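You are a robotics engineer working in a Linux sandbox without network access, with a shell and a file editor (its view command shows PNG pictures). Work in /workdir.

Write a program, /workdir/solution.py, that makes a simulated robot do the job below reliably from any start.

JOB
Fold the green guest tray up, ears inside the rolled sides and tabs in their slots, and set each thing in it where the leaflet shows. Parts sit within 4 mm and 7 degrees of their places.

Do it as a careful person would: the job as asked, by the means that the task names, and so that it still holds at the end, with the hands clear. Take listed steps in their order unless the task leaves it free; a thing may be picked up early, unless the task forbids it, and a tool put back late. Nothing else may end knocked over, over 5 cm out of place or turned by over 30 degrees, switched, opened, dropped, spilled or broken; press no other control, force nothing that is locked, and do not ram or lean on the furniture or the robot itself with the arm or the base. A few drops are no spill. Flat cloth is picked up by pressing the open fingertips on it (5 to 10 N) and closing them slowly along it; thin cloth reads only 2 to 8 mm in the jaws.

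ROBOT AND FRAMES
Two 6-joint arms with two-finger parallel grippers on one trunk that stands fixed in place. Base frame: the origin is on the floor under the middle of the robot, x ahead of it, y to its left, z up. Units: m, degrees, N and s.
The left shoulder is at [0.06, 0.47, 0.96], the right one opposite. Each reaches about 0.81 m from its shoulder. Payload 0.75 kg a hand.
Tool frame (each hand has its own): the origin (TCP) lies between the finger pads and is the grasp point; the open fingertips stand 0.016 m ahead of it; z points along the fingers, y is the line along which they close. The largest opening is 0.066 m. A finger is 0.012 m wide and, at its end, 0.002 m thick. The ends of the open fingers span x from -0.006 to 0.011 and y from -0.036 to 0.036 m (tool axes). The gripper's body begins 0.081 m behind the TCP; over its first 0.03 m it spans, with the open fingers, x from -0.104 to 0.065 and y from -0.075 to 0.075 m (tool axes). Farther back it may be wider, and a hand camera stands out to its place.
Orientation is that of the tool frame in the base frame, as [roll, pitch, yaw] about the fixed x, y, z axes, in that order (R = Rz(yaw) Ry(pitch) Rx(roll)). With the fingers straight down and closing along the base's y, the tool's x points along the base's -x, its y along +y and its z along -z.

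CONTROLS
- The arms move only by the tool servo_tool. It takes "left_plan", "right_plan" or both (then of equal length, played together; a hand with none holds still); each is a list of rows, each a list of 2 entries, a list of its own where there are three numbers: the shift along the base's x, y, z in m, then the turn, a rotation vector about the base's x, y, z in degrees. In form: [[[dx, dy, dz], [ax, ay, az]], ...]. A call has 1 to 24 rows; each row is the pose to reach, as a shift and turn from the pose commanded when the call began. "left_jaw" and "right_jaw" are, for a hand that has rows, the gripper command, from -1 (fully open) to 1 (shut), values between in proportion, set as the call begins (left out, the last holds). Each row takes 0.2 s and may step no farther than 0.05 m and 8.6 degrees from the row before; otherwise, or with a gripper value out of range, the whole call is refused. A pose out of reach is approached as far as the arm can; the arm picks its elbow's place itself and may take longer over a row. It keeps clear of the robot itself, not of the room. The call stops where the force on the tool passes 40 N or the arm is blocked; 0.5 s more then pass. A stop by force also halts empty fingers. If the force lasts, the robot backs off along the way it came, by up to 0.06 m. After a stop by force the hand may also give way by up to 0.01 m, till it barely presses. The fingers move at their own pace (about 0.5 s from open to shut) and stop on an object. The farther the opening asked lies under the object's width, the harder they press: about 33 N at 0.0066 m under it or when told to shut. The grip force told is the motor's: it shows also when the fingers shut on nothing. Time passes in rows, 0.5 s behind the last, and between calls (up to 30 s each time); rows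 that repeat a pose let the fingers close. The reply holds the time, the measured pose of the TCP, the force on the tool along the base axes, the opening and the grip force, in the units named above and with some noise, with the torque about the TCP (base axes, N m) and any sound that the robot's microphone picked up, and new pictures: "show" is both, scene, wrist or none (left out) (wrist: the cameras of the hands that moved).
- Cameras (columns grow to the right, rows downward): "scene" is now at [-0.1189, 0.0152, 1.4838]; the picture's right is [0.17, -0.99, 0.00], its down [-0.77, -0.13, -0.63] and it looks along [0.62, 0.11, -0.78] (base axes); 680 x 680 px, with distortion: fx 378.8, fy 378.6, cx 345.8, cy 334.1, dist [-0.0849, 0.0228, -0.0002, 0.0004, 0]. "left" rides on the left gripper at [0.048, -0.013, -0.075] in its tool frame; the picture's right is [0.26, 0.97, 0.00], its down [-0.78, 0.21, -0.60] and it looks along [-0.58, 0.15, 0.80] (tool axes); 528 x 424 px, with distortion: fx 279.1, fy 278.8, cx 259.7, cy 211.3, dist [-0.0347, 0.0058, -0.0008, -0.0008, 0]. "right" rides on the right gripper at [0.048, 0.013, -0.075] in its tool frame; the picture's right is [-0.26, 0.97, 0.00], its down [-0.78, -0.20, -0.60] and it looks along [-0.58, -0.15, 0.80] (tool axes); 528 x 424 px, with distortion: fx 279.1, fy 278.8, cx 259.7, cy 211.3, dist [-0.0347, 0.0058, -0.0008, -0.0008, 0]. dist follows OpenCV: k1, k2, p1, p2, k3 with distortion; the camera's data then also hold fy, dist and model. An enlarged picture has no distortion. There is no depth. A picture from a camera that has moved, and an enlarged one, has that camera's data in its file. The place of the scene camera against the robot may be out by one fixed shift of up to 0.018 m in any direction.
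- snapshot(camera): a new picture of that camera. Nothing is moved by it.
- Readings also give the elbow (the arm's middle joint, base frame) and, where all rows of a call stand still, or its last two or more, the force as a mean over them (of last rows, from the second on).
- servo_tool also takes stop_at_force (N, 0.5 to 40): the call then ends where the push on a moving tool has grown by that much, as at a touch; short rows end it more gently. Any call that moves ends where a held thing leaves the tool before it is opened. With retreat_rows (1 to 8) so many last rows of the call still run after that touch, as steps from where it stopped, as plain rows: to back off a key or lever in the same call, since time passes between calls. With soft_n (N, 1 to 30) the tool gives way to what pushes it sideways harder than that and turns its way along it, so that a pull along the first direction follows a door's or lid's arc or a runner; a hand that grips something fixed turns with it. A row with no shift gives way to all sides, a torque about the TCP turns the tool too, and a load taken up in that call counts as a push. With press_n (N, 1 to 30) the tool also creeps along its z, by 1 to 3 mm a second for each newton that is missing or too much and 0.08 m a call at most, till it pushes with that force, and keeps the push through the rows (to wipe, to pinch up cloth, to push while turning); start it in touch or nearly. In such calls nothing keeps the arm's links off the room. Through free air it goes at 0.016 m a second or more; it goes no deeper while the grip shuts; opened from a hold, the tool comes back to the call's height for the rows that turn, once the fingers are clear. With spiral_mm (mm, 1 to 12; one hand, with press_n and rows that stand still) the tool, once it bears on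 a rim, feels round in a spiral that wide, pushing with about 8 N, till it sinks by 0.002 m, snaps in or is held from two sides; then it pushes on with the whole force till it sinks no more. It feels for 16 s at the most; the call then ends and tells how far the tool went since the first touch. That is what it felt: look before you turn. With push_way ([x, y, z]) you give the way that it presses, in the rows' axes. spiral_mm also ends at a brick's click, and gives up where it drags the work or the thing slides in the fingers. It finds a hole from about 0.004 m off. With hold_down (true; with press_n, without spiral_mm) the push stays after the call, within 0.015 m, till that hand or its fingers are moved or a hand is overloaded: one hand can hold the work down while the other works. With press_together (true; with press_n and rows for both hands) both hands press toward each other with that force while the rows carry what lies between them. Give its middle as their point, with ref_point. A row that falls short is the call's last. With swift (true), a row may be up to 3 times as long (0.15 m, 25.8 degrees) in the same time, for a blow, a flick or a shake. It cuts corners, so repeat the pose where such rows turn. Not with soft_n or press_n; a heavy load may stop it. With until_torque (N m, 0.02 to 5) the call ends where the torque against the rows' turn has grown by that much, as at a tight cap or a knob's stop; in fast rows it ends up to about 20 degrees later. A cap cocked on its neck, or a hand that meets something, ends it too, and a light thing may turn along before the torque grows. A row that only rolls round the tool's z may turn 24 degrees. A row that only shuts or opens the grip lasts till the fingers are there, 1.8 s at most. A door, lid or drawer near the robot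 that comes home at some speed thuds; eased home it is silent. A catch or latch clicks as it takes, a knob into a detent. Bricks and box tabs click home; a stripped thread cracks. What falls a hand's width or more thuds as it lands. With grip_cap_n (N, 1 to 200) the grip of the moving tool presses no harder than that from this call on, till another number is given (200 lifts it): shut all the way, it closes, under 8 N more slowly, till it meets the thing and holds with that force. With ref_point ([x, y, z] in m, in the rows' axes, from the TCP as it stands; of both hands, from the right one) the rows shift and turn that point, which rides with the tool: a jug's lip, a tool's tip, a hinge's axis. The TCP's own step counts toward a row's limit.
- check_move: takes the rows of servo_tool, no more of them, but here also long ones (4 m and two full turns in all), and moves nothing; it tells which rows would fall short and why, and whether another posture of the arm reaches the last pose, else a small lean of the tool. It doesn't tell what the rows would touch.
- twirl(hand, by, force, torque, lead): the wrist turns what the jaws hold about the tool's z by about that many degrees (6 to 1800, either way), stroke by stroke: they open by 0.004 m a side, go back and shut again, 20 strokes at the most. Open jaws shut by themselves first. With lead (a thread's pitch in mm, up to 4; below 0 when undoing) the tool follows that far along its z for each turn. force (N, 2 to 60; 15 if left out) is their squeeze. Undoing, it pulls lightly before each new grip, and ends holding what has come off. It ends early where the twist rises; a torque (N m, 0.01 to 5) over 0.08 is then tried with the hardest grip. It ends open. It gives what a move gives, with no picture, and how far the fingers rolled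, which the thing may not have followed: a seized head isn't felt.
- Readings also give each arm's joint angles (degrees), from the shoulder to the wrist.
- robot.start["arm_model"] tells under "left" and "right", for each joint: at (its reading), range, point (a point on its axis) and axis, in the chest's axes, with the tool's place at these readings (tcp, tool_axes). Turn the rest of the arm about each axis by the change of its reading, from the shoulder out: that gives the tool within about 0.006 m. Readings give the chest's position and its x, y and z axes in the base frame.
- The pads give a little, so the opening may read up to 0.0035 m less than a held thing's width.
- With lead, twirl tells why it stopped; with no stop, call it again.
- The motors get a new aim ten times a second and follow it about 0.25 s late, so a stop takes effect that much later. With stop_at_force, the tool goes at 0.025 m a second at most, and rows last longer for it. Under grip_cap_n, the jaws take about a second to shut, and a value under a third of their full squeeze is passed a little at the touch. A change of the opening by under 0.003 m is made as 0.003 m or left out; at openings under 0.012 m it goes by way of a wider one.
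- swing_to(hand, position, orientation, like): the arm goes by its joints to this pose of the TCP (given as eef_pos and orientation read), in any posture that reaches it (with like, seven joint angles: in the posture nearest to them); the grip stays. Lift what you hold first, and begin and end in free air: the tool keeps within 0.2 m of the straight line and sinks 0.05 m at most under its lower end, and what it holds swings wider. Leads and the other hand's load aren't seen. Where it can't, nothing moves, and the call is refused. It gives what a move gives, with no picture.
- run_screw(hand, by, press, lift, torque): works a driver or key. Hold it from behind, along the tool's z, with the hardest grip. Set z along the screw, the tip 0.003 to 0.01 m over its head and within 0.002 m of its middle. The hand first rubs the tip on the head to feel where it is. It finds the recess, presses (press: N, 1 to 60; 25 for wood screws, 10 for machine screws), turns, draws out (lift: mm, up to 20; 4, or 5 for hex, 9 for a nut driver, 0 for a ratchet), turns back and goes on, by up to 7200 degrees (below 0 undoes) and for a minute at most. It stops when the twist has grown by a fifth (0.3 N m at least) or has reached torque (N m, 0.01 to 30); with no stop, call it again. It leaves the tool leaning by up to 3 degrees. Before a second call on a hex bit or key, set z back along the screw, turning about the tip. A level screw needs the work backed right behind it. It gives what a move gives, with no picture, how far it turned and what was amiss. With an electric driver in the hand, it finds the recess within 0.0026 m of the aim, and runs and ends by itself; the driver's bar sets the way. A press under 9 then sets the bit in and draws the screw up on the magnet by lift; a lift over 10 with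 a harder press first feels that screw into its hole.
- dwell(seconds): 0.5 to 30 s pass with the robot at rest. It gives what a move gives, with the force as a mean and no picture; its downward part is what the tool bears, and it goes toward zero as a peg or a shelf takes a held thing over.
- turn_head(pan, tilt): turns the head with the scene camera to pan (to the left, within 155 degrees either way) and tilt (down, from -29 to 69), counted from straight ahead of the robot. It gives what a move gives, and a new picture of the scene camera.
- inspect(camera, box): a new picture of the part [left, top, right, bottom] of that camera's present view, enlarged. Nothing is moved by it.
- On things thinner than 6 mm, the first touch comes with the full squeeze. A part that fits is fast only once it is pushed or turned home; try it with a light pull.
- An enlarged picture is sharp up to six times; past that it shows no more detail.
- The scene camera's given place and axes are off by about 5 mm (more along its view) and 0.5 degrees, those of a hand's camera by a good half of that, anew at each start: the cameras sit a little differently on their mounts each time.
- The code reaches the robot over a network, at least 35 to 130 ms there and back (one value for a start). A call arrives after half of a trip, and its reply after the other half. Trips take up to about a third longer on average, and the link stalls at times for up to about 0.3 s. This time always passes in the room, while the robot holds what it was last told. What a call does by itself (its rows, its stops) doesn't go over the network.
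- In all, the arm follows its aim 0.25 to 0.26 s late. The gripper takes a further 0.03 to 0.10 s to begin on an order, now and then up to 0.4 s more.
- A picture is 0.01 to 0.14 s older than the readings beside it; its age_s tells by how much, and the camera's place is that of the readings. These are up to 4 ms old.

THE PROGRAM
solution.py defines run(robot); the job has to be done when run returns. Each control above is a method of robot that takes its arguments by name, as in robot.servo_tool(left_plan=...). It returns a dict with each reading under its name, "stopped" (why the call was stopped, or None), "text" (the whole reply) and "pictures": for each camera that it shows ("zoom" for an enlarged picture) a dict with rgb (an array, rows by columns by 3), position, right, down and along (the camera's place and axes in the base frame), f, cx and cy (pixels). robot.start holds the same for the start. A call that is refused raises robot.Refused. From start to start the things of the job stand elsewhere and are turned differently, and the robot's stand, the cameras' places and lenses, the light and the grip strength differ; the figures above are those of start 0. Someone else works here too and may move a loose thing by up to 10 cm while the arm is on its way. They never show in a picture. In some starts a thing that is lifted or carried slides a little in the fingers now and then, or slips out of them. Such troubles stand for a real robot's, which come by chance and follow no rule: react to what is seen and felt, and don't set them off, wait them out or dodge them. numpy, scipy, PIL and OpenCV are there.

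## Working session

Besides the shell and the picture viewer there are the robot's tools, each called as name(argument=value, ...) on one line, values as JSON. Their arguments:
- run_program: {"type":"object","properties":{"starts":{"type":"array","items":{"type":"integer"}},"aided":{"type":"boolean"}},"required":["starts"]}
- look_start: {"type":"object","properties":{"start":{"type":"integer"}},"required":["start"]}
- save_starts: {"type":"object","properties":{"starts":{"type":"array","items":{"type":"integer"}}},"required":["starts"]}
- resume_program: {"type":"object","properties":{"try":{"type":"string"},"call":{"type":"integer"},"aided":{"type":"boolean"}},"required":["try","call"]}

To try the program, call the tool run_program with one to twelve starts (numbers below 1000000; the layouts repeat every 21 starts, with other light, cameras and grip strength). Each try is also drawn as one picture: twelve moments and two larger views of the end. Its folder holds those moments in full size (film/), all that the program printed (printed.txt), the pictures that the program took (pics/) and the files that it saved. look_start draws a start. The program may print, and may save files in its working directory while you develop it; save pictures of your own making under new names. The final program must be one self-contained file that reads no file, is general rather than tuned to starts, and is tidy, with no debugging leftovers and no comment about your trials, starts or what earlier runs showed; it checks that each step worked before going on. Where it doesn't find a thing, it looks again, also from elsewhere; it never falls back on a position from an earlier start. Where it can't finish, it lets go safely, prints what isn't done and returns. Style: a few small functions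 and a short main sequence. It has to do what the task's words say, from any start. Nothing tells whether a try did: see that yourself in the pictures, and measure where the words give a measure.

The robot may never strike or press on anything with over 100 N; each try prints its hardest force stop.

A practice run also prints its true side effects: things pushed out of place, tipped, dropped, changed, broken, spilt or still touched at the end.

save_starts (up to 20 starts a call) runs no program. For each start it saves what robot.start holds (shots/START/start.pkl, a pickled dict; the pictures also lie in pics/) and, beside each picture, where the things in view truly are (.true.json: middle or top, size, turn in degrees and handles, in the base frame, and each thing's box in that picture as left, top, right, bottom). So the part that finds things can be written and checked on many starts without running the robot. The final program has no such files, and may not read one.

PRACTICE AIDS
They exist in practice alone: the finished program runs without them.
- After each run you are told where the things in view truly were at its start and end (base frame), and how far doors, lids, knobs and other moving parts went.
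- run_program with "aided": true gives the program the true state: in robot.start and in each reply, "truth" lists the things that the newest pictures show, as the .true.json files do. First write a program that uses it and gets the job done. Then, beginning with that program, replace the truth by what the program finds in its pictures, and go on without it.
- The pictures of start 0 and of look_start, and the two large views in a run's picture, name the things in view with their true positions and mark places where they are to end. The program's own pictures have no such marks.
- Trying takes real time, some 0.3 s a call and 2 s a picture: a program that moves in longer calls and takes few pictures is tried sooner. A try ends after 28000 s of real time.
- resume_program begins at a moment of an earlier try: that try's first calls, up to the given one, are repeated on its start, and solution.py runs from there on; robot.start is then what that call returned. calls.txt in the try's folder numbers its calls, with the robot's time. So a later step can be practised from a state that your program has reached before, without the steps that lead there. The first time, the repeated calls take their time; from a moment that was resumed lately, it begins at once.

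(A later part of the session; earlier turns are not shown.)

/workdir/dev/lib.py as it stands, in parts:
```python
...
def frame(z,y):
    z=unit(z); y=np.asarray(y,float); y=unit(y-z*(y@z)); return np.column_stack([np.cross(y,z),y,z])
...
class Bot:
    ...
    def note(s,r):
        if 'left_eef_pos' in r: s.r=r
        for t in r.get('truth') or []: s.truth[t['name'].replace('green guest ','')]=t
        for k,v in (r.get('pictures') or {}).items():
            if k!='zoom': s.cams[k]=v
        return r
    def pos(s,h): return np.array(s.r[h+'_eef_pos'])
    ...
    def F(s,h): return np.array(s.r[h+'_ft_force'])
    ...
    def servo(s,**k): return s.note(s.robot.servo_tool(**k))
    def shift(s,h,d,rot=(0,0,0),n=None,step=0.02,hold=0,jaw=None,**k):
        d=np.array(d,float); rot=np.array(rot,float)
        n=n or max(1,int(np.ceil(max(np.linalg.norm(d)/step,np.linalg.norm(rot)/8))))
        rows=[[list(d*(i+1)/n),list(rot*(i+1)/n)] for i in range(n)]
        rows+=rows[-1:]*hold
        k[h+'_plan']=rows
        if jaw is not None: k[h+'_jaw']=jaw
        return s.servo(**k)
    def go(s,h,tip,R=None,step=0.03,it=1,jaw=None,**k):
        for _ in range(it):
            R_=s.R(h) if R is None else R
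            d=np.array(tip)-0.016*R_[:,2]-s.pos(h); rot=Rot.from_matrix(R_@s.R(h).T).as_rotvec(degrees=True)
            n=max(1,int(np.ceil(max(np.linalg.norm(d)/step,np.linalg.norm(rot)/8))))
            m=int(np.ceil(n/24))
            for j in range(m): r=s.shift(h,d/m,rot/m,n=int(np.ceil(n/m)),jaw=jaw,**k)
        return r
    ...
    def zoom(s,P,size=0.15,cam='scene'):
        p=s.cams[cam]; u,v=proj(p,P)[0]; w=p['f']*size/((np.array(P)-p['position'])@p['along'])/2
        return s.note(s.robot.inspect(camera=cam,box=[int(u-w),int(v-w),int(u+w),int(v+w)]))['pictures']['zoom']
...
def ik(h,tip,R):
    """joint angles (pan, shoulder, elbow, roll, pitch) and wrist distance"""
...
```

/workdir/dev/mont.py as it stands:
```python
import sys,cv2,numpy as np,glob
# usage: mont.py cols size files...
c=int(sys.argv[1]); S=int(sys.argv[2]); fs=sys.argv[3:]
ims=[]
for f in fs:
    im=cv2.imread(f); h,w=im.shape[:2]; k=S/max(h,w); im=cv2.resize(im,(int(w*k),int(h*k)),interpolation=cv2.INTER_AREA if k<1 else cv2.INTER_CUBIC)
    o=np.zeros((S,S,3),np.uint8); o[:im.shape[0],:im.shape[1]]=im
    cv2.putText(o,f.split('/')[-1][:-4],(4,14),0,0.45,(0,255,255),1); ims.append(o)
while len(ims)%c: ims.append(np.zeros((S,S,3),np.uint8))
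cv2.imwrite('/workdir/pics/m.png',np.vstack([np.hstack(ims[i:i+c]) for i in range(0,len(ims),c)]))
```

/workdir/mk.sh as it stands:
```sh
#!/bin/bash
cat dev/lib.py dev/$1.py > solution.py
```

run_program(starts=[0])

```text
start 0: the program ran to its end; ended at 17 s after 17 calls; force stops 0; side effects: none; picture: runs/005_start0/film.png
truly, at the start (base frame, m): green guest tray middle [0.501, 0.098, 0.741], turned -87.0 degrees; mouthwash middle [0.408, -0.202, 0.776], turned 123.0 degrees; hand lotion middle [0.691, 0.339, 0.776], turned 162.0 degrees; guest soap middle [0.435, 0.325, 0.751], turned -99.0 degrees; cotton pad box middle [0.506, -0.201, 0.752], turned -158.0 degrees; lip balm tin middle [0.567, 0.317, 0.75], turned -67.0 degrees; green guest tray left front ear middle [0.419, 0.221, 0.741], turned to -0.0 degrees (shut 90.0, open 0.0); green guest tray left inner wall middle [0.492, 0.271, 0.741], turned to -0.0 degrees (shut 90.0, open 0.0); green guest tray left wall top middle [0.493, 0.248, 0.741], turned to -0.0 degrees (shut 90.0, open 0.0); green guest tray left outer wall middle [0.495, 0.225, 0.741], turned to 0.0 degrees (shut 90.0, open 0.0); small trim ring middle [0.422, 0.419, 0.754], turned -90.0 degrees; green guest tray left back ear middle [0.57, 0.229, 0.741], turned to 0.0 degrees (shut 90.0, open 0.0); green guest tray front wall middle [0.424, 0.094, 0.741], turned to -0.0 degrees (shut 90.0, open 0.0); small flush button middle [0.422, 0.492, 0.761], turned -90.0 degrees; cover plate middle [0.546, 0.481, 0.767], turned -90.0 degrees; green guest tray right front ear middle [0.433, -0.033, 0.741], turned to 0.0 degrees (shut 90.0, open 0.0)
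truly, at the end (base frame, m): green guest tray middle [0.501, 0.098, 0.741], turned -87.0 degrees; mouthwash middle [0.408, -0.202, 0.776], turned 123.0 degrees; hand lotion middle [0.691, 0.339, 0.776], turned 162.0 degrees; guest soap middle [0.435, 0.325, 0.751], turned -99.0 degrees; cotton pad box middle [0.506, -0.201, 0.752], turned -158.0 degrees; lip balm tin middle [0.567, 0.317, 0.75], turned -67.0 degrees; green guest tray right front ear middle [0.433, -0.033, 0.741], turned to 0.0 degrees (shut 90.0, open 0.0); green guest tray front wall middle [0.424, 0.094, 0.741], turned to -0.0 degrees (shut 90.0, open 0.0); green guest tray right inner wall middle [0.511, -0.075, 0.741], turned to -0.0 degrees (shut 90.0, open 0.0); green guest tray left front ear middle [0.419, 0.221, 0.741], turned to -0.0 degrees (shut 90.0, open 0.0); green guest tray right wall top middle [0.509, -0.052, 0.741], turned to -0.0 degrees (shut 90.0, open 0.0); green guest tray right outer wall middle [0.508, -0.029, 0.741], turned to 0.0 degrees (shut 90.0, open 0.0); green guest tray left outer wall middle [0.495, 0.225, 0.741], turned to 0.0 degrees (shut 90.0, open 0.0); green guest tray left wall top middle [0.493, 0.248, 0.741], turned to -0.0 degrees (shut 90.0, open 0.0); green guest tray left inner wall middle [0.492, 0.271, 0.741], turned to -0.0 degrees (shut 90.0, open 0.0); green guest tray back wall middle [0.578, 0.102, 0.741], turned to -0.0 degrees (shut 90.0, open 0.0)
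truly, parts that move: green guest tray left front ear turns from 90 (shut) to 0 (open) degrees: -0 at the start, -0 to -0 on the way, -0 at the end; green guest tray left inner wall turns from 90 (shut) to 0 (open) degrees: -0 at the start, -0 to -0 on the way, -0 at the end; green guest tray left wall top turns from 90 (shut) to 0 (open) degrees: -0 at the start, -0 to -0 on the way, -0 at the end; green guest tray left outer wall turns from 90 (shut) to 0 (open) degrees: 0 at the start, 0 to 0 on the way, 0 at the end; green guest tray left back ear turns from 90 (shut) to 0 (open) degrees: 0 at the start, 0 to 0 on the way, 0 at the end; green guest tray front wall turns from 90 (shut) to 0 (open) degrees: -0 at the start, -0 to -0 on the way, -0 at the end; green guest tray right front ear turns from 90 (shut) to 0 (open) degrees: 0 at the start, 0 to 0 on the way, 0 at the end; green guest tray right inner wall turns from 90 (shut) to 0 (open) degrees: -0 at the start, -0 to -0 on the way, -0 at the end
[ 0.1856 -0.9826 -0.    ]
[[ 0.7362  0.6508  0.1856]
 [ 0.1391  0.1229 -0.9826]
 [-0.6623  0.7493 -0.    ]]
 left t 7.8 tip [0.3364 0.1127 1.0783] z [ 0.265  -0.9604 -0.0862] F [-5.4  3.3  0.6] op 0.0 stop None
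 left t 14.3 tip [0.3298 0.0995 1.0806] z [ 0.1827 -0.9832  0.0058] F [-0.6 -2.3  4.3] op 0.0 stop None
```

```bash
cd /workdir && python3 dev/mont.py 3 560 $(ls runs/005_start0/pics/*.png | grep -v 000_); python3 -c "
import pickle
for z,r in pickle.load(open('runs/005_start0/out.pkl','rb')): print(z['f'],r['left_eef_pos'],r['left_orientation'],r['left_joint angles'])"
```

```text
1595.6 [0.3322, 0.1281, 1.0797] [97.6, 49.3, 21.2] [34.4, -8.0, 0.0, 132.1, 118.9, 47.2, -173.8]
4464.7 [0.3322, 0.1281, 1.0797] [97.6, 49.3, 21.2] [34.4, -8.0, 0.0, 132.1, 118.9, 47.2, -173.8]
2674.7 [0.3324, 0.1273, 1.0812] [96.9, 48.8, 19.6] [33.9, -7.5, 0.0, 131.6, 117.9, 48.5, -173.8]
1595.6 [0.3269, 0.1152, 1.0805] [-89.5, 48.3, -169.1] [34.5, -3.3, 0.0, 131.0, 121.7, 56.2, -96.0]
4464.7 [0.3269, 0.1152, 1.0805] [-89.5, 48.3, -169.1] [34.5, -3.3, 0.0, 131.0, 121.7, 56.2, -96.0]
3101.7 [0.3272, 0.1159, 1.0771] [94.5, 86.2, 15.2] [34.4, -3.2, 0.0, 131.2, 121.5, 55.8, -141.6]
```

View /workdir/pics/m.png

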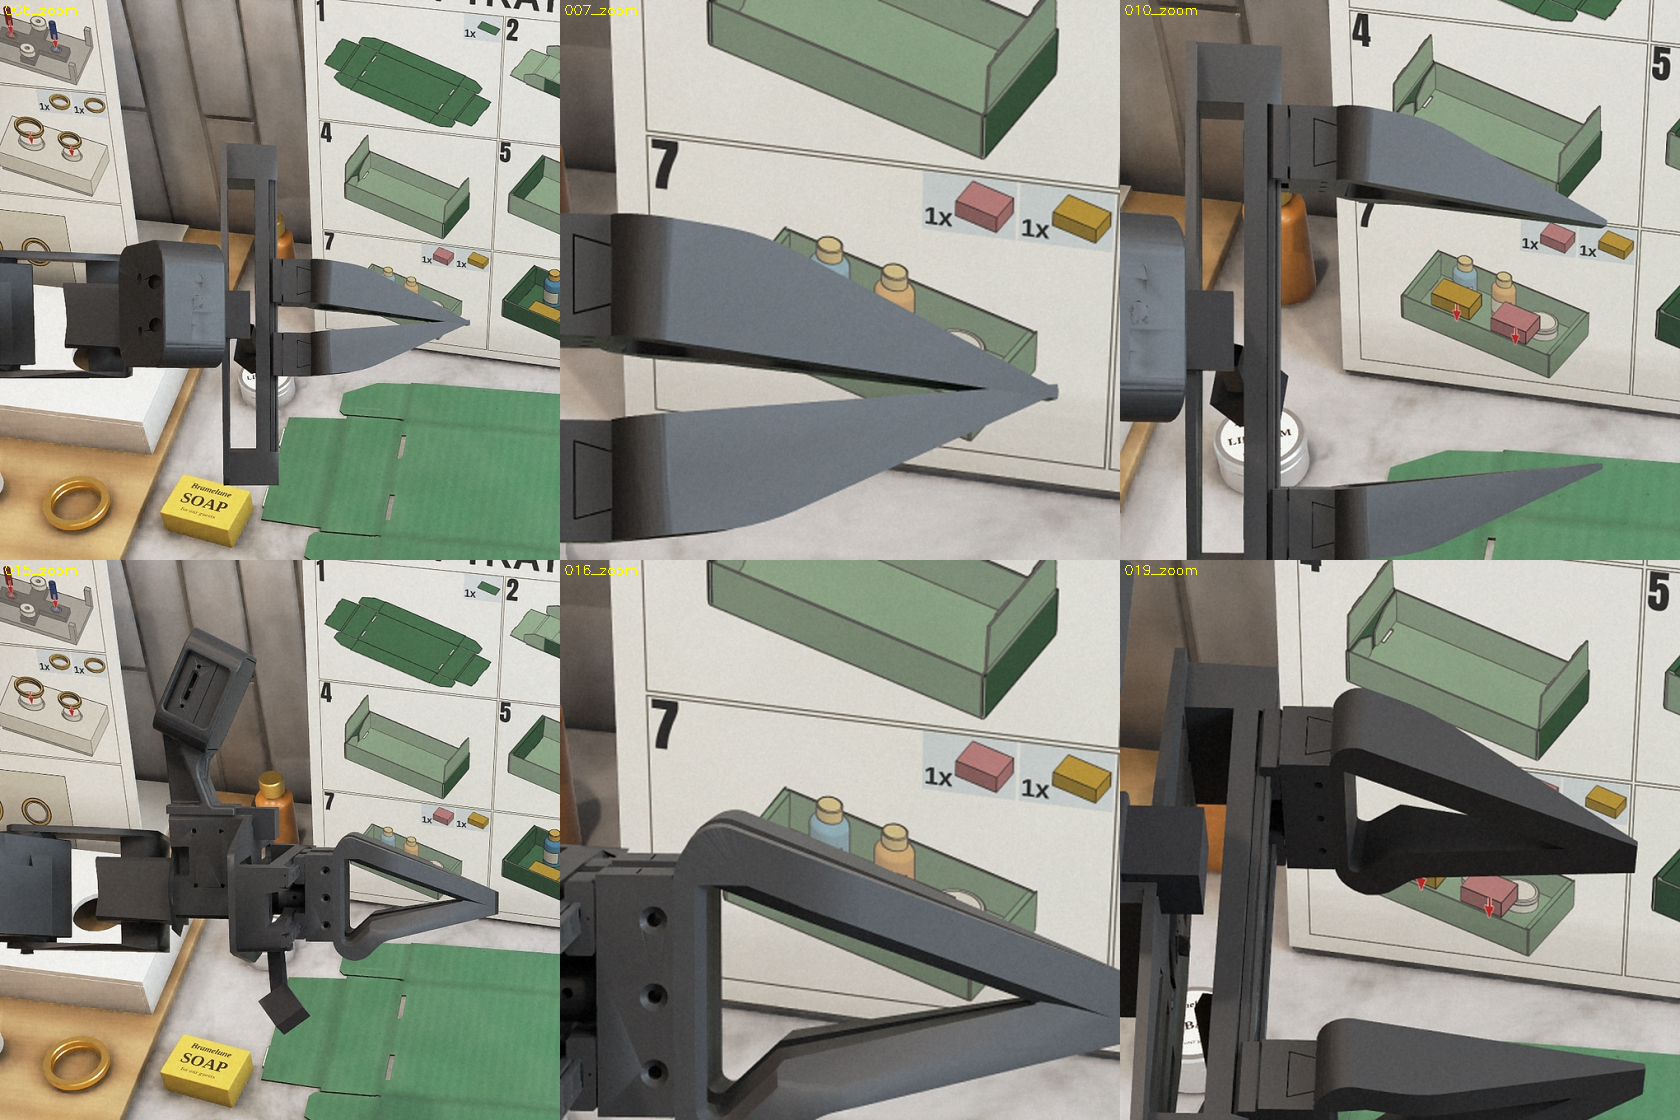

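```bash
cd /workdir && cat > dev/e3.py <<'E'
def run(robot):
    b=Bot(robot); log=[]
    b.go('right',[0.3,-0.25,0.95],jaw=1)
    h='left'; cp=b.pos(h); cR=b.R(h)
    def to(p,R,n=None,hold=0,tag=''):
        nonlocal cp,cR
        d=np.array(p)-cp; rot=Rot.from_matrix(R@cR.T).as_rotvec(degrees=True)
        r=b.shift(h,d,rot,n=n,hold=hold,jaw=1); cp=np.array(p,float); cR=R
        log.append((tag,cp,cR,{k:v for k,v in r.items() if k not in('pictures','truth')}))
        print(tag,'t',r['clock'],'err mm',np.round((b.pos(h)-cp)*1000,1),'rot',np.round(Rot.from_matrix(b.R(h)@cR.T).as_rotvec(degrees=True),1),'F',b.F(h),r['left_joint angles'],r['stopped'])
    R=frame([0,-0.3,-1],[1,0,0]); P=np.array([0.43,0.08,0.82])
    to(P,R,tag='arrive')
    for i in range(4): to(P,R,hold=2,tag='stay')
    for ax in range(3):
        e=np.eye(3)[ax]
        for k in (1,2,3,4,5,6,5,4,3,2,1,0): to(P+e*k*0.002,R,tag=f'ax{ax} {2*k}')
    for d in ([.03,0,0],[-.03,0,0],[0,.03,0],[0,-.03,0],[0,0,.03],[0,0,-.03]):
        to(P+d,R,n=2,tag='out'); to(P,R,n=2,tag=f'back from {d}'); to(P,R,hold=3,tag='stay')
    pickle.dump(log,open('out.pkl','wb'))
E
./mk.sh e3
```

```text
(no output)
```

run_program(starts=[13], aided=true)

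```text
start 13: the program ran to its end; ended at 60 s after 60 calls; force stops 0; side effects: none; picture: runs/006_start13/film.png
truly, at the start (base frame, m): green guest tray middle [0.446, 0.026, 0.741], turned 92.0 degrees; mouthwash middle [0.43, -0.191, 0.776], turned -98.0 degrees; hand lotion middle [0.634, 0.318, 0.776], turned -48.0 degrees; guest soap middle [0.378, 0.306, 0.751], turned -73.0 degrees; cotton pad box middle [0.346, -0.195, 0.752], turned -174.0 degrees; lip balm tin middle [0.456, 0.304, 0.75], turned -111.0 degrees; green guest tray left back ear middle [0.374, -0.104, 0.741], turned to 0.0 degrees (shut 90.0, open 0.0); green guest tray right back ear middle [0.366, 0.151, 0.741], turned to 0.0 degrees (shut 90.0, open 0.0); green guest tray left outer wall middle [0.45, -0.101, 0.741], turned to 0.0 degrees (shut 90.0, open 0.0); green guest tray right inner wall middle [0.44, 0.199, 0.741], turned to -0.0 degrees (shut 90.0, open 0.0); green guest tray left wall top middle [0.451, -0.124, 0.741], turned to -0.0 degrees (shut 90.0, open 0.0); green guest tray right wall top middle [0.441, 0.176, 0.741], turned to -0.0 degrees (shut 90.0, open 0.0); green guest tray back wall middle [0.369, 0.023, 0.741], turned to -0.0 degrees (shut 90.0, open 0.0); green guest tray left inner wall middle [0.451, -0.147, 0.741], turned to -0.0 degrees (shut 90.0, open 0.0); green guest tray right outer wall middle [0.442, 0.153, 0.741], turned to 0.0 degrees (shut 90.0, open 0.0); green guest tray right front ear middle [0.517, 0.156, 0.741], turned to 0.0 degrees (shut 90.0, open 0.0)
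truly, at the end (base frame, m): green guest tray middle [0.446, 0.026, 0.741], turned 92.0 degrees; mouthwash middle [0.43, -0.191, 0.776], turned -98.0 degrees; hand lotion middle [0.634, 0.318, 0.776], turned -48.0 degrees; guest soap middle [0.378, 0.306, 0.751], turned -73.0 degrees; cotton pad box middle [0.346, -0.195, 0.752], turned -174.0 degrees; lip balm tin middle [0.456, 0.304, 0.75], turned -111.0 degrees; green guest tray right outer wall middle [0.442, 0.153, 0.741], turned to 0.0 degrees (shut 90.0, open 0.0); green guest tray back wall middle [0.369, 0.023, 0.741], turned to -0.0 degrees (shut 90.0, open 0.0); green guest tray right back ear middle [0.366, 0.151, 0.741], turned to 0.0 degrees (shut 90.0, open 0.0); green guest tray right wall top middle [0.441, 0.176, 0.741], turned to -0.0 degrees (shut 90.0, open 0.0); green guest tray right inner wall middle [0.44, 0.199, 0.741], turned to -0.0 degrees (shut 90.0, open 0.0); green guest tray right front ear middle [0.517, 0.156, 0.741], turned to 0.0 degrees (shut 90.0, open 0.0); green guest tray front wall middle [0.523, 0.028, 0.741], turned to -0.0 degrees (shut 90.0, open 0.0); green guest tray left outer wall middle [0.45, -0.101, 0.741], turned to 0.0 degrees (shut 90.0, open 0.0); guest tray leaflet middle [0.621, 0.02, 0.888], turned -88.0 degrees; green guest tray left back ear middle [0.374, -0.104, 0.741], turned to 0.0 degrees (shut 90.0, open 0.0)
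truly, parts that move: green guest tray left back ear turns from 90 (shut) to 0 (open) degrees: 0 at the start, 0 to 0 on the way, 0 at the end; green guest tray right back ear turns from 90 (shut) to 0 (open) degrees: 0 at the start, 0 to 0 on the way, 0 at the end; green guest tray left outer wall turns from 90 (shut) to 0 (open) degrees: 0 at the start, 0 to 0 on the way, 0 at the end; green guest tray right inner wall turns from 90 (shut) to 0 (open) degrees: -0 at the start, -0 to -0 on the way, -0 at the end; green guest tray left wall top turns from 90 (shut) to 0 (open) degrees: -0 at the start, -0 to -0 on the way, -0 at the end; green guest tray right wall top turns from 90 (shut) to 0 (open) degrees: -0 at the start, -0 to -0 on the way, -0 at the end; green guest tray back wall turns from 90 (shut) to 0 (open) degrees: -0 at the start, -0 to -0 on the way, -0 at the end; green guest tray left inner wall turns from 90 (shut) to 0 (open) degrees: -0 at the start, -0 to -0 on the way, -0 at the end
, -57.9] None
ax2 0 t 39.4 err mm [-0.5  3.  -0.4] rot [-0.1  1.1 -0.2] F [0.  0.3 2.5] [41.4, 39.0, 0.0, 79.9, 16.8, 51.9, -58.1] None
out t 40.4 err mm [-2.4  2.5 -0.4] rot [-0.2  1.2  0.1] F [-8.6  7.3  0.8] [39.4, 43.0, 0.0, 72.3, 16.7, 55.9, -58.7] None
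back from [0.03, 0, 0] t 41.5 err mm [ -1.6   3.4 -12.1] rot [ 0.7  1.9 -0.6] F [ 8.9 -7.5 -3.5] [41.5, 40.6, 0.0, 79.2, 16.8, 52.2, -58.2] None
stay t 42.9 err mm [ -1.8   3.7 -12.2] rot [ 0.7  1.9 -0.5] F [ 8.6 -7.9 -4.6] [41.5, 40.6, 0.0, 79.3, 16.8, 52.1, -58.2] None
out t 43.9 err mm [ -2.3   4.  -10.8] rot [ 0.7  1.7 -0.5] F [ 8.4 -8.3 -3.8] [43.9, 36.5, 0.0, 86.7, 17.2, 48.1, -57.0] None
back from [-0.03, 0, 0] t 44.9 err mm [-3.5  3.7 -0.9] rot [-0.2  1.2  0. ] F [-6.5  7.3  1.3] [41.6, 38.6, 0.0, 80.9, 17.2, 51.3, -57.9] None
stay t 46.3 err mm [-2.9  3.1 -1.1] rot [-0.2  1.1  0.1] F [-7.1  5.9  0.8] [41.5, 38.7, 0.0, 80.6, 17.1, 51.4, -57.9] None
out t 47.3 err mm [ -2.6   3.4 -11.7] rot [ 0.6  1.9 -0.3] F [ 8.2 -6.8 -3.7] [38.9, 37.1, 0.0, 85.8, 18.0, 49.8, -61.9] None
back from [0, 0.03, 0] t 48.4 err mm [-3.2  3.6 -1.4] rot [-0.2  1.1 -0.2] F [-5.9  6.6  2.3] [41.5, 38.7, 0.0, 80.8, 17.2, 51.3, -58.3] None
stay t 49.8 err mm [-2.8  3.3 -1.4] rot [-0.2  1.1 -0.2] F [-5.7  5.7  1.2] [41.5, 38.7, 0.0, 80.6, 17.2, 51.4, -58.3] None
out t 50.8 err mm [-3.4  4.1 -2.3] rot [-0.2  1.1 -0.2] F [-6.7  7.2  1.1] [44.0, 42.4, 0.0, 73.9, 15.9, 53.8, -54.5] None
back from [0, -0.03, 0] t 51.8 err mm [ -3.1   2.8 -12.6] rot [ 0.7  1.9 -0.2] F [ 9.  -7.4 -3.6] [41.7, 40.5, 0.0, 79.5, 16.7, 51.9, -57.8] None
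stay t 53.2 err mm [ -3.4   3.  -12.5] rot [ 0.7  1.9 -0.2] F [ 8.7 -7.6 -3.3] [41.7, 40.4, 0.0, 79.6, 16.8, 51.9, -57.8] None
out t 54.3 err mm [ -5.3   4.5 -16.3] rot [ 0.9  2.3 -0.3] F [ 0.4  0.2 -5.1] [41.6, 37.7, 0.0, 79.1, 16.2, 55.4, -56.7] None
back from [0, 0, 0.03] t 55.3 err mm [-0.4  0.3  3.2] rot [-0.4  0.7 -0.4] F [ 1.1 -1.7  3. ] [41.7, 38.8, 0.0, 79.6, 16.8, 51.9, -57.9] None
stay t 56.7 err mm [-0.5  0.4  2.7] rot [-0.4  0.7 -0.3] F [ 1.1 -1.8  2.1] [41.6, 38.8, 0.0, 79.7, 16.8, 51.9, -58.0] None
out t 57.7 err mm [-0.8  0.5  2.6] rot [-0.3  0.8 -0.4] F [ 0.6 -0.7  2.7] [41.6, 41.9, 0.0, 80.4, 17.8, 48.3, -59.5] None
back from [0, 0, -0.03] t 58.8 err mm [ -5.5   4.6 -17.6] rot [ 0.8  2.3 -0.4] F [ 1.  -0.5 -5.2] [41.6, 40.7, 0.0, 80.2, 17.2, 51.5, -58.3] None
stay t 60.2 err mm [ -5.    4.5 -16.9] rot [ 0.8  2.3 -0.4] F [ 0.8 -1.4 -3.8] [41.6, 40.7, 0.0, 80.1, 17.1, 51.5, -58.3] None
```

```bash
cd /workdir && head -42 runs/006_start13/printed.txt | cut -c1-150 | sed 's/None//; s/err mm//'
```

```text
arrive t 4.8  [-5.3  3.8 -0.7] rot [ 0.3  1.3 -0.3] F [-6.1  5.6  1.6] [41.7, 38.5, 0.0, 80.7, 16.8, 51.9, -57.8] 
stay t 6.0  [-4.8  3.2 -0.9] rot [ 0.2  1.3 -0.4] F [-5.7  5.6  1.5] [41.7, 38.7, 0.0, 80.6, 16.8, 51.8, -57.9] 
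stay t 7.2  [-4.6  3.1 -0.9] rot [ 0.1  1.2 -0.4] F [-6.7  4.6  2.7] [41.7, 38.7, 0.0, 80.5, 16.8, 51.8, -57.9] 
stay t 8.5  [-4.4  3.  -0.8] rot [ 0.1  1.2 -0.4] F [-5.5  4.1  2.7] [41.7, 38.7, 0.0, 80.5, 16.8, 51.8, -57.9] 
stay t 9.7  [-4.2  2.8 -0.9] rot [ 0.1  1.2 -0.4] F [-5.1  4.4  2. ] [41.7, 38.7, 0.0, 80.4, 16.8, 51.8, -57.9] 
ax0 2 t 10.5  [-4.2  3.3 -1.1] rot [-0.   1.1 -0.2] F [-7.4  6.5  1.6] [41.5, 38.9, 0.0, 80.2, 16.8, 51.8, -58.0] 
ax0 4 t 11.3  [-3.6  2.2 -1.2] rot [-0.1  1.1 -0.2] F [-7.5  5.5  1.7] [41.4, 39.3, 0.0, 79.4, 16.8, 52.0, -58.1] 
ax0 6 t 12.2  [-3.3  1.9 -1.3] rot [-0.1  1.1 -0.2] F [-7.9  5.3  2.2] [41.2, 39.7, 0.0, 78.8, 16.8, 52.4, -58.1] 
ax0 8 t 13.0  [-3.9  1.7 -1.7] rot [-0.1  1.1 -0.2] F [-7.6  6.   0.6] [41.2, 39.9, 0.0, 78.4, 16.8, 52.6, -58.1] 
ax0 10 t 13.8  [-4.5  1.7 -1.5] rot [-0.1  1.1 -0.2] F [-6.9  5.8 -0.4] [41.0, 40.1, 0.0, 78.1, 16.8, 52.8, -58.2] 
ax0 12 t 14.6  [-3.7  2.8 -1.3] rot [-0.1  1.1 -0.1] F [-7.5  6.5  0.1] [40.8, 40.3, 0.0, 77.6, 16.8, 53.0, -58.4] 
ax0 10 t 15.4  [-1.5  2.7 -1.4] rot [-0.1  1.1 -0.1] F [-0.7  0.7  1.8] [40.8, 40.3, 0.0, 77.5, 16.8, 53.0, -58.4] 
ax0 8 t 16.2  [ 0.3  2.7 -2. ] rot [-0.1  1.1 -0.1] F [ 4.  -2.8  0.7] [40.8, 40.4, 0.0, 77.7, 16.8, 52.9, -58.4] 
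ax0 6 t 17.1  [-0.1  3.6 -4.5] rot [ 0.1  1.3 -0.2] F [ 4.7 -4.4 -0.1] [40.9, 40.4, 0.0, 78.2, 16.8, 52.7, -58.4] 
ax0 4 t 17.9  [-0.7  3.4 -6.6] rot [ 0.2  1.4 -0.2] F [ 5.1 -6.3 -1.1] [41.1, 40.4, 0.0, 78.6, 16.8, 52.5, -58.3] 
ax0 2 t 18.7  [-1.1  4.2 -9.2] rot [ 0.4  1.6 -0.3] F [ 7.2 -6.2 -2.3] [41.2, 40.4, 0.0, 79.2, 16.9, 52.1, -58.3] 
ax0 0 t 19.5  [ -1.5   4.2 -11.6] rot [ 0.6  1.7 -0.3] F [ 8.4 -6.8 -2.3] [41.4, 40.3, 0.0, 79.6, 16.9, 51.8, -58.2] 
ax1 2 t 20.5  [ -2.6   3.2 -13. ] rot [ 0.7  1.9 -0.3] F [ 8.7 -7.6 -3.3] [41.4, 40.3, 0.0, 80.0, 16.9, 51.7, -58.2] 
ax1 4 t 21.3  [ -4.3   2.3 -12.8] rot [ 0.7  2.  -0.3] F [ 8.3 -7.5 -3.1] [41.4, 40.0, 0.0, 80.5, 17.0, 51.5, -58.4] 
ax1 6 t 22.1  [ -3.6   1.8 -12.4] rot [ 0.7  1.9 -0.3] F [ 8.4 -8.  -3.9] [41.2, 39.9, 0.0, 80.7, 17.0, 51.5, -58.6] 
ax1 8 t 22.9  [ -3.3   3.3 -11.5] rot [ 0.7  1.9 -0.3] F [ 7.9 -7.2 -4.3] [40.9, 39.4, 0.0, 81.4, 17.2, 51.3, -59.0] 
ax1 10 t 23.7  [ -3.8   2.5 -11.8] rot [ 0.7  2.  -0.4] F [ 8.9 -7.6 -3.9] [40.8, 39.3, 0.0, 81.7, 17.2, 51.2, -59.3] 
ax1 12 t 24.6  [ -3.    2.8 -12.5] rot [ 0.7  2.  -0.4] F [ 8.  -6.8 -2.9] [40.6, 39.2, 0.0, 82.0, 17.3, 51.1, -59.6] 
ax1 10 t 25.4  [ -2.9   4.9 -12.3] rot [ 0.7  2.  -0.4] F [ 4.5 -3.7 -3.1] [40.6, 39.1, 0.0, 82.1, 17.3, 51.1, -59.6] 
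ax1 8 t 26.2  [ -3.    6.7 -12.1] rot [ 0.7  2.  -0.2] F [ 0.  -0.8 -2.7] [40.6, 39.1, 0.0, 82.1, 17.3, 51.1, -59.4] 
ax1 6 t 27.0  [ -4.1   7.5 -11.7] rot [ 0.6  2.  -0.2] F [-2.   1.7 -2.5] [40.8, 39.1, 0.0, 82.0, 17.3, 51.1, -59.2] 
ax1 4 t 27.9  [-2.7  6.  -8.6] rot [ 0.3  1.7 -0.1] F [-3.9  2.8 -2.1] [40.9, 39.1, 0.0, 81.4, 17.3, 51.1, -58.8] 
ax1 2 t 28.7  [-3.4  4.9 -6.5] rot [ 0.1  1.5 -0.1] F [-4.5  4.8 -0.8] [41.3, 39.1, 0.0, 81.1, 17.2, 51.2, -58.5] 
ax1 0 t 29.5  [-2.   4.8 -4. ] rot [-0.1  1.3 -0.1] F [-6.2  5.7 -0.7] [41.4, 39.1, 0.0, 80.5, 17.2, 51.4, -58.3] 
ax2 2 t 30.3  [-2.1  4.4 -5.5] rot [-0.   1.3 -0. ] F [-4.2  2.6 -1.3] [41.4, 39.1, 0.0, 80.4, 17.1, 51.6, -58.1] 
ax2 4 t 31.1  [-2.8  5.1 -7.2] rot [ 0.2  1.6 -0.2] F [-5.3  4.5 -0.6] [41.4, 39.1, 0.0, 80.3, 17.0, 52.0, -58.1] 
ax2 6 t 31.9  [-3.3  5.5 -9. ] rot [ 0.3  1.7 -0.1] F [-4.   3.2 -1.2] [41.4, 39.1, 0.0, 80.3, 17.0, 52.3, -58.0] 
ax2 8 t 32.8  [-2.5  4.6 -9.7] rot [ 0.3  1.7 -0.1] F [-1.2  0.6 -3.1] [41.4, 39.0, 0.0, 80.0, 16.9, 52.6, -57.9] 
ax2 10 t 33.6  [ -2.9   5.  -11.5] rot [ 0.5  1.9 -0.2] F [-1.2  1.1 -3.6] [41.4, 39.0, 0.0, 79.9, 16.8, 52.8, -57.8] 
ax2 12 t 34.4  [ -3.3   5.6 -13.4] rot [ 0.6  2.  -0.2] F [ 0.3 -0.4 -3.5] [41.4, 39.0, 0.0, 79.9, 16.8, 52.9, -57.7] 
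ax2 10 t 35.2  [ -3.3   5.5 -11.1] rot [ 0.5  1.9 -0.2] F [ 0.5 -0.3 -3.1] [41.4, 39.0, 0.0, 79.9, 16.8, 53.0, -57.8] 
ax2 8 t 36.0  [-3.2  5.4 -8.9] rot [ 0.5  1.9 -0.2] F [-1.7  1.4 -0.9] [41.4, 39.0, 0.0, 79.9, 16.8, 53.0, -57.8] 
ax2 6 t 36.8  [-2.4  4.9 -6.7] rot [ 0.4  1.7 -0.1] F [0.3 0.1 0.1] [41.4, 39.0, 0.0, 79.8, 16.8, 52.7, -57.8] 
ax2 4 t 37.7  [-1.6  4.2 -4.3] rot [ 0.2  1.4 -0.1] F [ 3.1 -2.5  0.2] [41.4, 39.0, 0.0, 79.8, 16.8, 52.4, -57.9] 
ax2 2 t 38.5  [-0.8  3.7 -2.2] rot [ 0.1  1.2 -0.1] F [-0.3  0.3  2. ] [41.4, 39.0, 0.0, 79.8, 16.8, 52.1, -57.9] 
ax2 0 t 39.4  [-0.5  3.  -0.4] rot [-0.1  1.1 -0.2] F [0.  0.3 2.5] [41.4, 39.0, 0.0, 79.9, 16.8, 51.9, -58.1] 
out t 40.4  [-2.4  2.5 -0.4] rot [-0.2  1.2  0.1] F [-8.6  7.3  0.8] [39.4, 43.0, 0.0, 72.3, 16.7, 55.9, -58.7] 
```

```bash
cd /workdir && cat > dev/kin.py <<'E'
import numpy as np
from scipy.spatial.transform import Rotation as Rot
UPPER,FORE,HAND=0.3059,0.300,0.1997
ELB=np.degrees(np.arctan2(0.06,0.3))
def Rz(a): return Rot.from_euler('z',a,degrees=True).as_matrix()
def Ry(a): return Rot.from_euler('y',a,degrees=True).as_matrix()
def Rx(a): return Rot.from_euler('x',a,degrees=True).as_matrix()
T0=np.array([[0,0,1.],[0,1,0],[-1,0,0]])  # tool axes in wrist frame (x along the forearm)
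def shoulder(h): return np.array([0.06,0.47 if h=='left' else -0.47,0.96])
def fk(h,q):
    """q: pan (ccw), upper arm lean from upright, elbow, forearm roll, wrist pitch, tool roll"""
    A=Rz(q[0])@Ry(q[1]); E=shoulder(h)+A@[0,0,UPPER]
    B=A@Ry(q[2]-90); W=E+B@[FORE,0,0]
    R=B@Rx(q[3])@Ry(q[4])@Rx(q[5])@T0
    return W+HAND*R[:,2],R
def ikq(h,p,R,near=None):
    d=p-HAND*R[:,2]-shoulder(h); D=min(np.linalg.norm(d),UPPER+FORE-1e-4)
    pan=np.degrees(np.arctan2(d[1],d[0])); r=np.hypot(d[0],d[1])
    lean=90-np.degrees(np.arctan2(d[2],r)+np.arccos((UPPER**2+D*D-FORE**2)/(2*UPPER*D)))
    el=np.degrees(np.arccos((D*D-UPPER**2-FORE**2)/(2*UPPER*FORE)))
    M=(Rz(pan)@Ry(lean+el-90)).T@R@T0.T
    a,b,c=Rot.from_matrix(M).as_euler('XYX',degrees=True)
    q=np.array([pan,lean,el,a,b,c])
    if near is not None:
        alt=q+[0,0,0,180,-2*b,180]
        q,alt=[near+(x-near+180)%360-180 for x in (q,alt)]
        if np.abs(alt-near).sum()<np.abs(q-near).sum(): q=alt
    return q
E
cat > t1.py <<'E'
import sys; sys.path.insert(0,'dev')
from kin import *
import pickle
np.set_printoptions(precision=2, suppress=True, linewidth=160)
for s in (0,1):
  d=pickle.load(open(f'shots/{s}/start.pkl','rb'))
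  for h in ('left','right'):
    R=Rot.from_euler('xyz',d[h+'_orientation'],degrees=True).as_matrix()
    q=ikq(h,np.array(d[h+'_eef_pos']),R); print(h,q,d[h+'_joint angles'],np.abs(fk(h,q)[1]-R).max())
L=pickle.load(open('runs/006_start13/out.pkl','rb'))
for i,(tag,cp,cR,r) in enumerate(L):
    R=Rot.from_euler('xyz',r['left_orientation'],degrees=True).as_matrix()
    q=ikq('left',np.array(r['left_eef_pos']),R); qc=ikq('left',cp,cR); j=np.array(r['left_joint angles'])[[0,1,3,4,5,6]]
    if i in(0,4,10,16,22,28,34,40) or (i>40 and tag!='stay'): print(f'{tag[:24]:24s}',qc-q,'   ',q-j*[-1,1,1,1,1,1])
E
python3 t1.py
```

```text
left [-27.82  21.12  70.36   0.03  89.32 -27.62] [27.8, 9.9, 0.0, 81.5, 0.0, 89.4, 27.5] 2.463307335887066e-16
right [ 61.15  31.73  49.18   0.05 100.03  60.96] [61.1, 20.6, 0.0, 60.3, 0.1, 100.1, 60.9] 3.3306690738754696e-16
left [-25.84  19.31  79.17   0.01  82.42 -25.74] [25.8, 8.1, 0.0, 90.3, 0.0, 82.5, 25.7] 4.440892098500626e-16
right [55.12 43.32 39.58  0.09 98.02 54.82] [55.1, 32.1, 0.0, 50.8, 0.1, 98.0, 54.7] 4.154662724964453e-16
arrive                   [-0.2   0.35 -0.76  0.75 -0.97 -0.65]     [ -0.05  11.28 -11.21 -33.54  -0.02 115.51]
stay                     [-0.24  0.16 -0.49  0.91 -0.89 -0.86]     [ -0.02  11.27 -11.18 -33.69  -0.   115.82]
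ax0 12                   [-0.29  0.2  -0.69  1.03 -0.52 -0.82]     [  0.04  11.25 -11.24 -33.68   0.03 116.75]
ax0 0                    [-0.54 -1.44  0.32  0.9  -0.84 -1.13]     [ -0.02  11.28 -11.19 -33.78  -0.05 116.38]
ax1 12                   [-0.35 -1.69  0.56  0.91 -1.12 -0.97]     [  0.04  11.24 -11.23 -34.69   0.01 119.2 ]
ax1 0                    [-0.64 -0.15 -0.63  1.31 -0.47 -1.32]     [  0.09  11.18 -11.14 -34.49  -0.02 116.68]
ax2 12                   [-0.59 -1.28 -0.39  1.19 -0.53 -1.26]     [  0.03  11.28 -11.25 -33.63   0.08 115.46]
ax2 0                    [-0.53 -0.09  0.05  0.95 -0.94 -1.02]     [ -0.02  11.22 -11.22 -33.74  -0.05 116.17]
out                      [-0.39  0.09 -0.31  1.06 -0.76 -0.54]     [  0.04  11.23 -11.24 -33.39  -0.05 117.38]
back from [0.03, 0, 0]   [-0.5  -1.72  0.76  0.91 -1.27 -1.25]     [  0.04  11.26 -11.23 -33.7   -0.03 116.5 ]
out                      [-0.47 -1.35  0.22  0.95 -0.92 -1.32]     [  0.    11.27 -11.21 -34.41   0.01 113.93]
back from [-0.03, 0, 0]  [-0.43  0.32 -0.85  1.24 -0.48 -0.93]     [  0.07  11.22 -11.32 -34.42   0.09 115.88]
out                      [-0.44 -1.54  0.38  0.89 -0.97 -0.97]     [  0.06  11.25 -11.19 -36.1   -0.08 123.92]
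back from [0, 0.03, 0]   [-0.43  0.22 -0.78  1.23 -0.46 -1.22]     [ -0.02  11.21 -11.29 -34.42   0.06 116.57]
out                      [-0.43  0.31 -1.12  1.31 -0.14 -1.27]     [  0.01  11.2  -11.23 -31.98  -0.05 109.  ]
back from [0, -0.03, 0]  [-0.31 -1.59  0.4   0.88 -0.89 -0.71]     [  0.05  11.22 -11.17 -33.56  -0.1  115.56]
out                      [-0.33 -1.56 -0.44  1.08 -0.56 -0.98]     [ -0.02  11.26 -11.27 -32.44  -0.01 113.36]
back from [0, 0, 0.03]   [-0.31  0.16  0.3   0.91 -0.94 -0.96]     [  0.06  11.17 -11.17 -33.69  -0.05 115.91]
out                      [-0.3   0.14  0.25  0.9  -1.02 -0.99]     [ -0.06  11.17 -11.19 -35.61  -0.02 118.97]
back from [0, 0, -0.03]  [-0.36 -1.81 -0.27  1.27 -0.47 -1.3 ]     [  0.01  11.25 -11.2  -34.45  -0.12 116.66]
```

```bash
cd /workdir && cat >> dev/lib.py <<'E'
BAND=np.array([0.15,1.0,0.6,0.2,0.4,0.3])
DOWN=np.diag([-1.,1,-1])
def slerp(A,B,t): return Rot.from_rotvec(Rot.from_matrix(B@A.T).as_rotvec()*t).as_matrix()@A
def angle(A,B): return np.degrees(Rot.from_matrix(A@B.T).magnitude())
class Arm:
    def __init__(s,b,h,state=None):
        s.b,s.h=b,h; s.cp,s.cR=b.pos(h),DOWN.copy(); s.bias=np.zeros(6); s.qd=ikq(h,b.pos(h),b.R(h)); s.s=np.zeros(6)
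        s.tip,s.R=b.tip(h),b.R(h); s.band=BAND.copy(); s.log=[]
    def q(s): return ikq(s.h,s.b.pos(s.h),s.b.R(s.h),s.qd)
    def rows(s,poses):
        out=[]; p0,R0=s.cp,s.cR
        for tip,R in poses:
            q=ikq(s.h,tip-0.016*R[:,2],R,s.qd); s.s=np.clip(s.s+(q-s.qd)/0.06,-1,1); s.qd=q
            s.cp,s.cR=fk(s.h,q+s.bias+s.band*s.s); s.tip,s.R=tip,R
            out.append([list(s.cp-p0),list(Rot.from_matrix(s.cR@R0.T).as_rotvec(degrees=True))])
        return out
    def line(s,way,step=0.02):
        out=[]; p0,R0=s.tip,s.R
        for p,R in way:
            p=np.array(p,float); R=R0 if R is None else R
            n=max(1,int(np.ceil(max(np.linalg.norm(p-p0)/step,angle(R,R0)/5))))
            out+=[(p0+(p-p0)*(i+1)/n,slerp(R0,R,(i+1)/n)) for i in range(n)]; p0,R0=p,R
        return out
    def play(s,poses,jaw=None,**k):
        if jaw is not None: k[s.h+'_jaw']=jaw
        for i in range(0,len(poses),24):
            k[s.h+'_plan']=s.rows(poses[i:i+24]); r=s.b.servo(**k)
            if r['stopped']: print('STOP',s.h,r['stopped'])
        s.log.append((s.qd,ikq(s.h,s.cp,s.cR,s.qd),s.q(),s.s.copy(),s.b.F(s.h),np.array(r[s.h+'_ft_torque'])))
        return r
    def to(s,p,R=None,step=0.02,learn=0,**k):
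        r=s.play(s.line([(p,R)],step),**k)
        if learn: s.learn(learn)
        return r
    def learn(s,g=1.):
        e=s.qd-s.q(); s.bias+=g*e*(np.abs(s.s)>0.99)
    def err(s): return s.b.tip(s.h)-s.tip
    def say(s,tag=''):
        print(tag,s.h[0],'t',s.b.r['clock'],'tip',s.b.tip(s.h),'err',np.round(s.err()*1000,1),round(angle(s.R,s.b.R(s.h)),1),'F',s.b.F(s.h),'op',s.b.r[s.h+'_opening'])
E
cat > mk.sh <<'E'
#!/bin/bash
cat dev/kin.py dev/lib.py dev/$1.py > solution.py
E
cat > dev/e4.py <<'E'
def run(robot):
    b=Bot(robot); rng=np.random.default_rng(0); T=b.truth['tray']; c=np.array(T['centre']); out=[]
    A={h:Arm(b,h) for h in H}
    for h,sg in (('left',1),('right',-1)): A[h].to([0.33,0.33*sg,0.95],DOWN,learn=1)
    for h,sg in (('left',1),('right',-1)):
        a=A[h]; n=0
        while n<22:
            tip=c+[rng.uniform(-0.1,0.0),sg*rng.uniform(0.0,0.16),rng.uniform(0.07,0.15)]
            az=np.radians(rng.uniform(10,100)); tl=np.radians(rng.uniform(0,45))
            z=np.array([np.sin(tl)*np.cos(az),-sg*np.sin(tl)*np.sin(az),-np.cos(tl)])
            ro=np.radians(rng.uniform(10,120)); x=np.array([-np.cos(ro),sg*np.sin(ro),0])
            R=frame(z,np.cross(z,x))
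            D,k=ik(h,tip,R)
            if D>0.59: continue
            n+=1
            a.to(tip,R); r=a.to(tip,R,show='wrist'); a.say()
            out.append((h,{k:v for k,v in r.items() if k!='truth'},a.log[-1])); a.learn(0.5)
        a.to([0.33,0.33*sg,0.95],DOWN)
    b.note(robot.snapshot(camera='scene'))
    z=b.zoom(c,0.45)
    pickle.dump((out,T,z,b.cams['scene']),open('out.pkl','wb'))
E
./mk.sh e4
```

```text
(no output)
```

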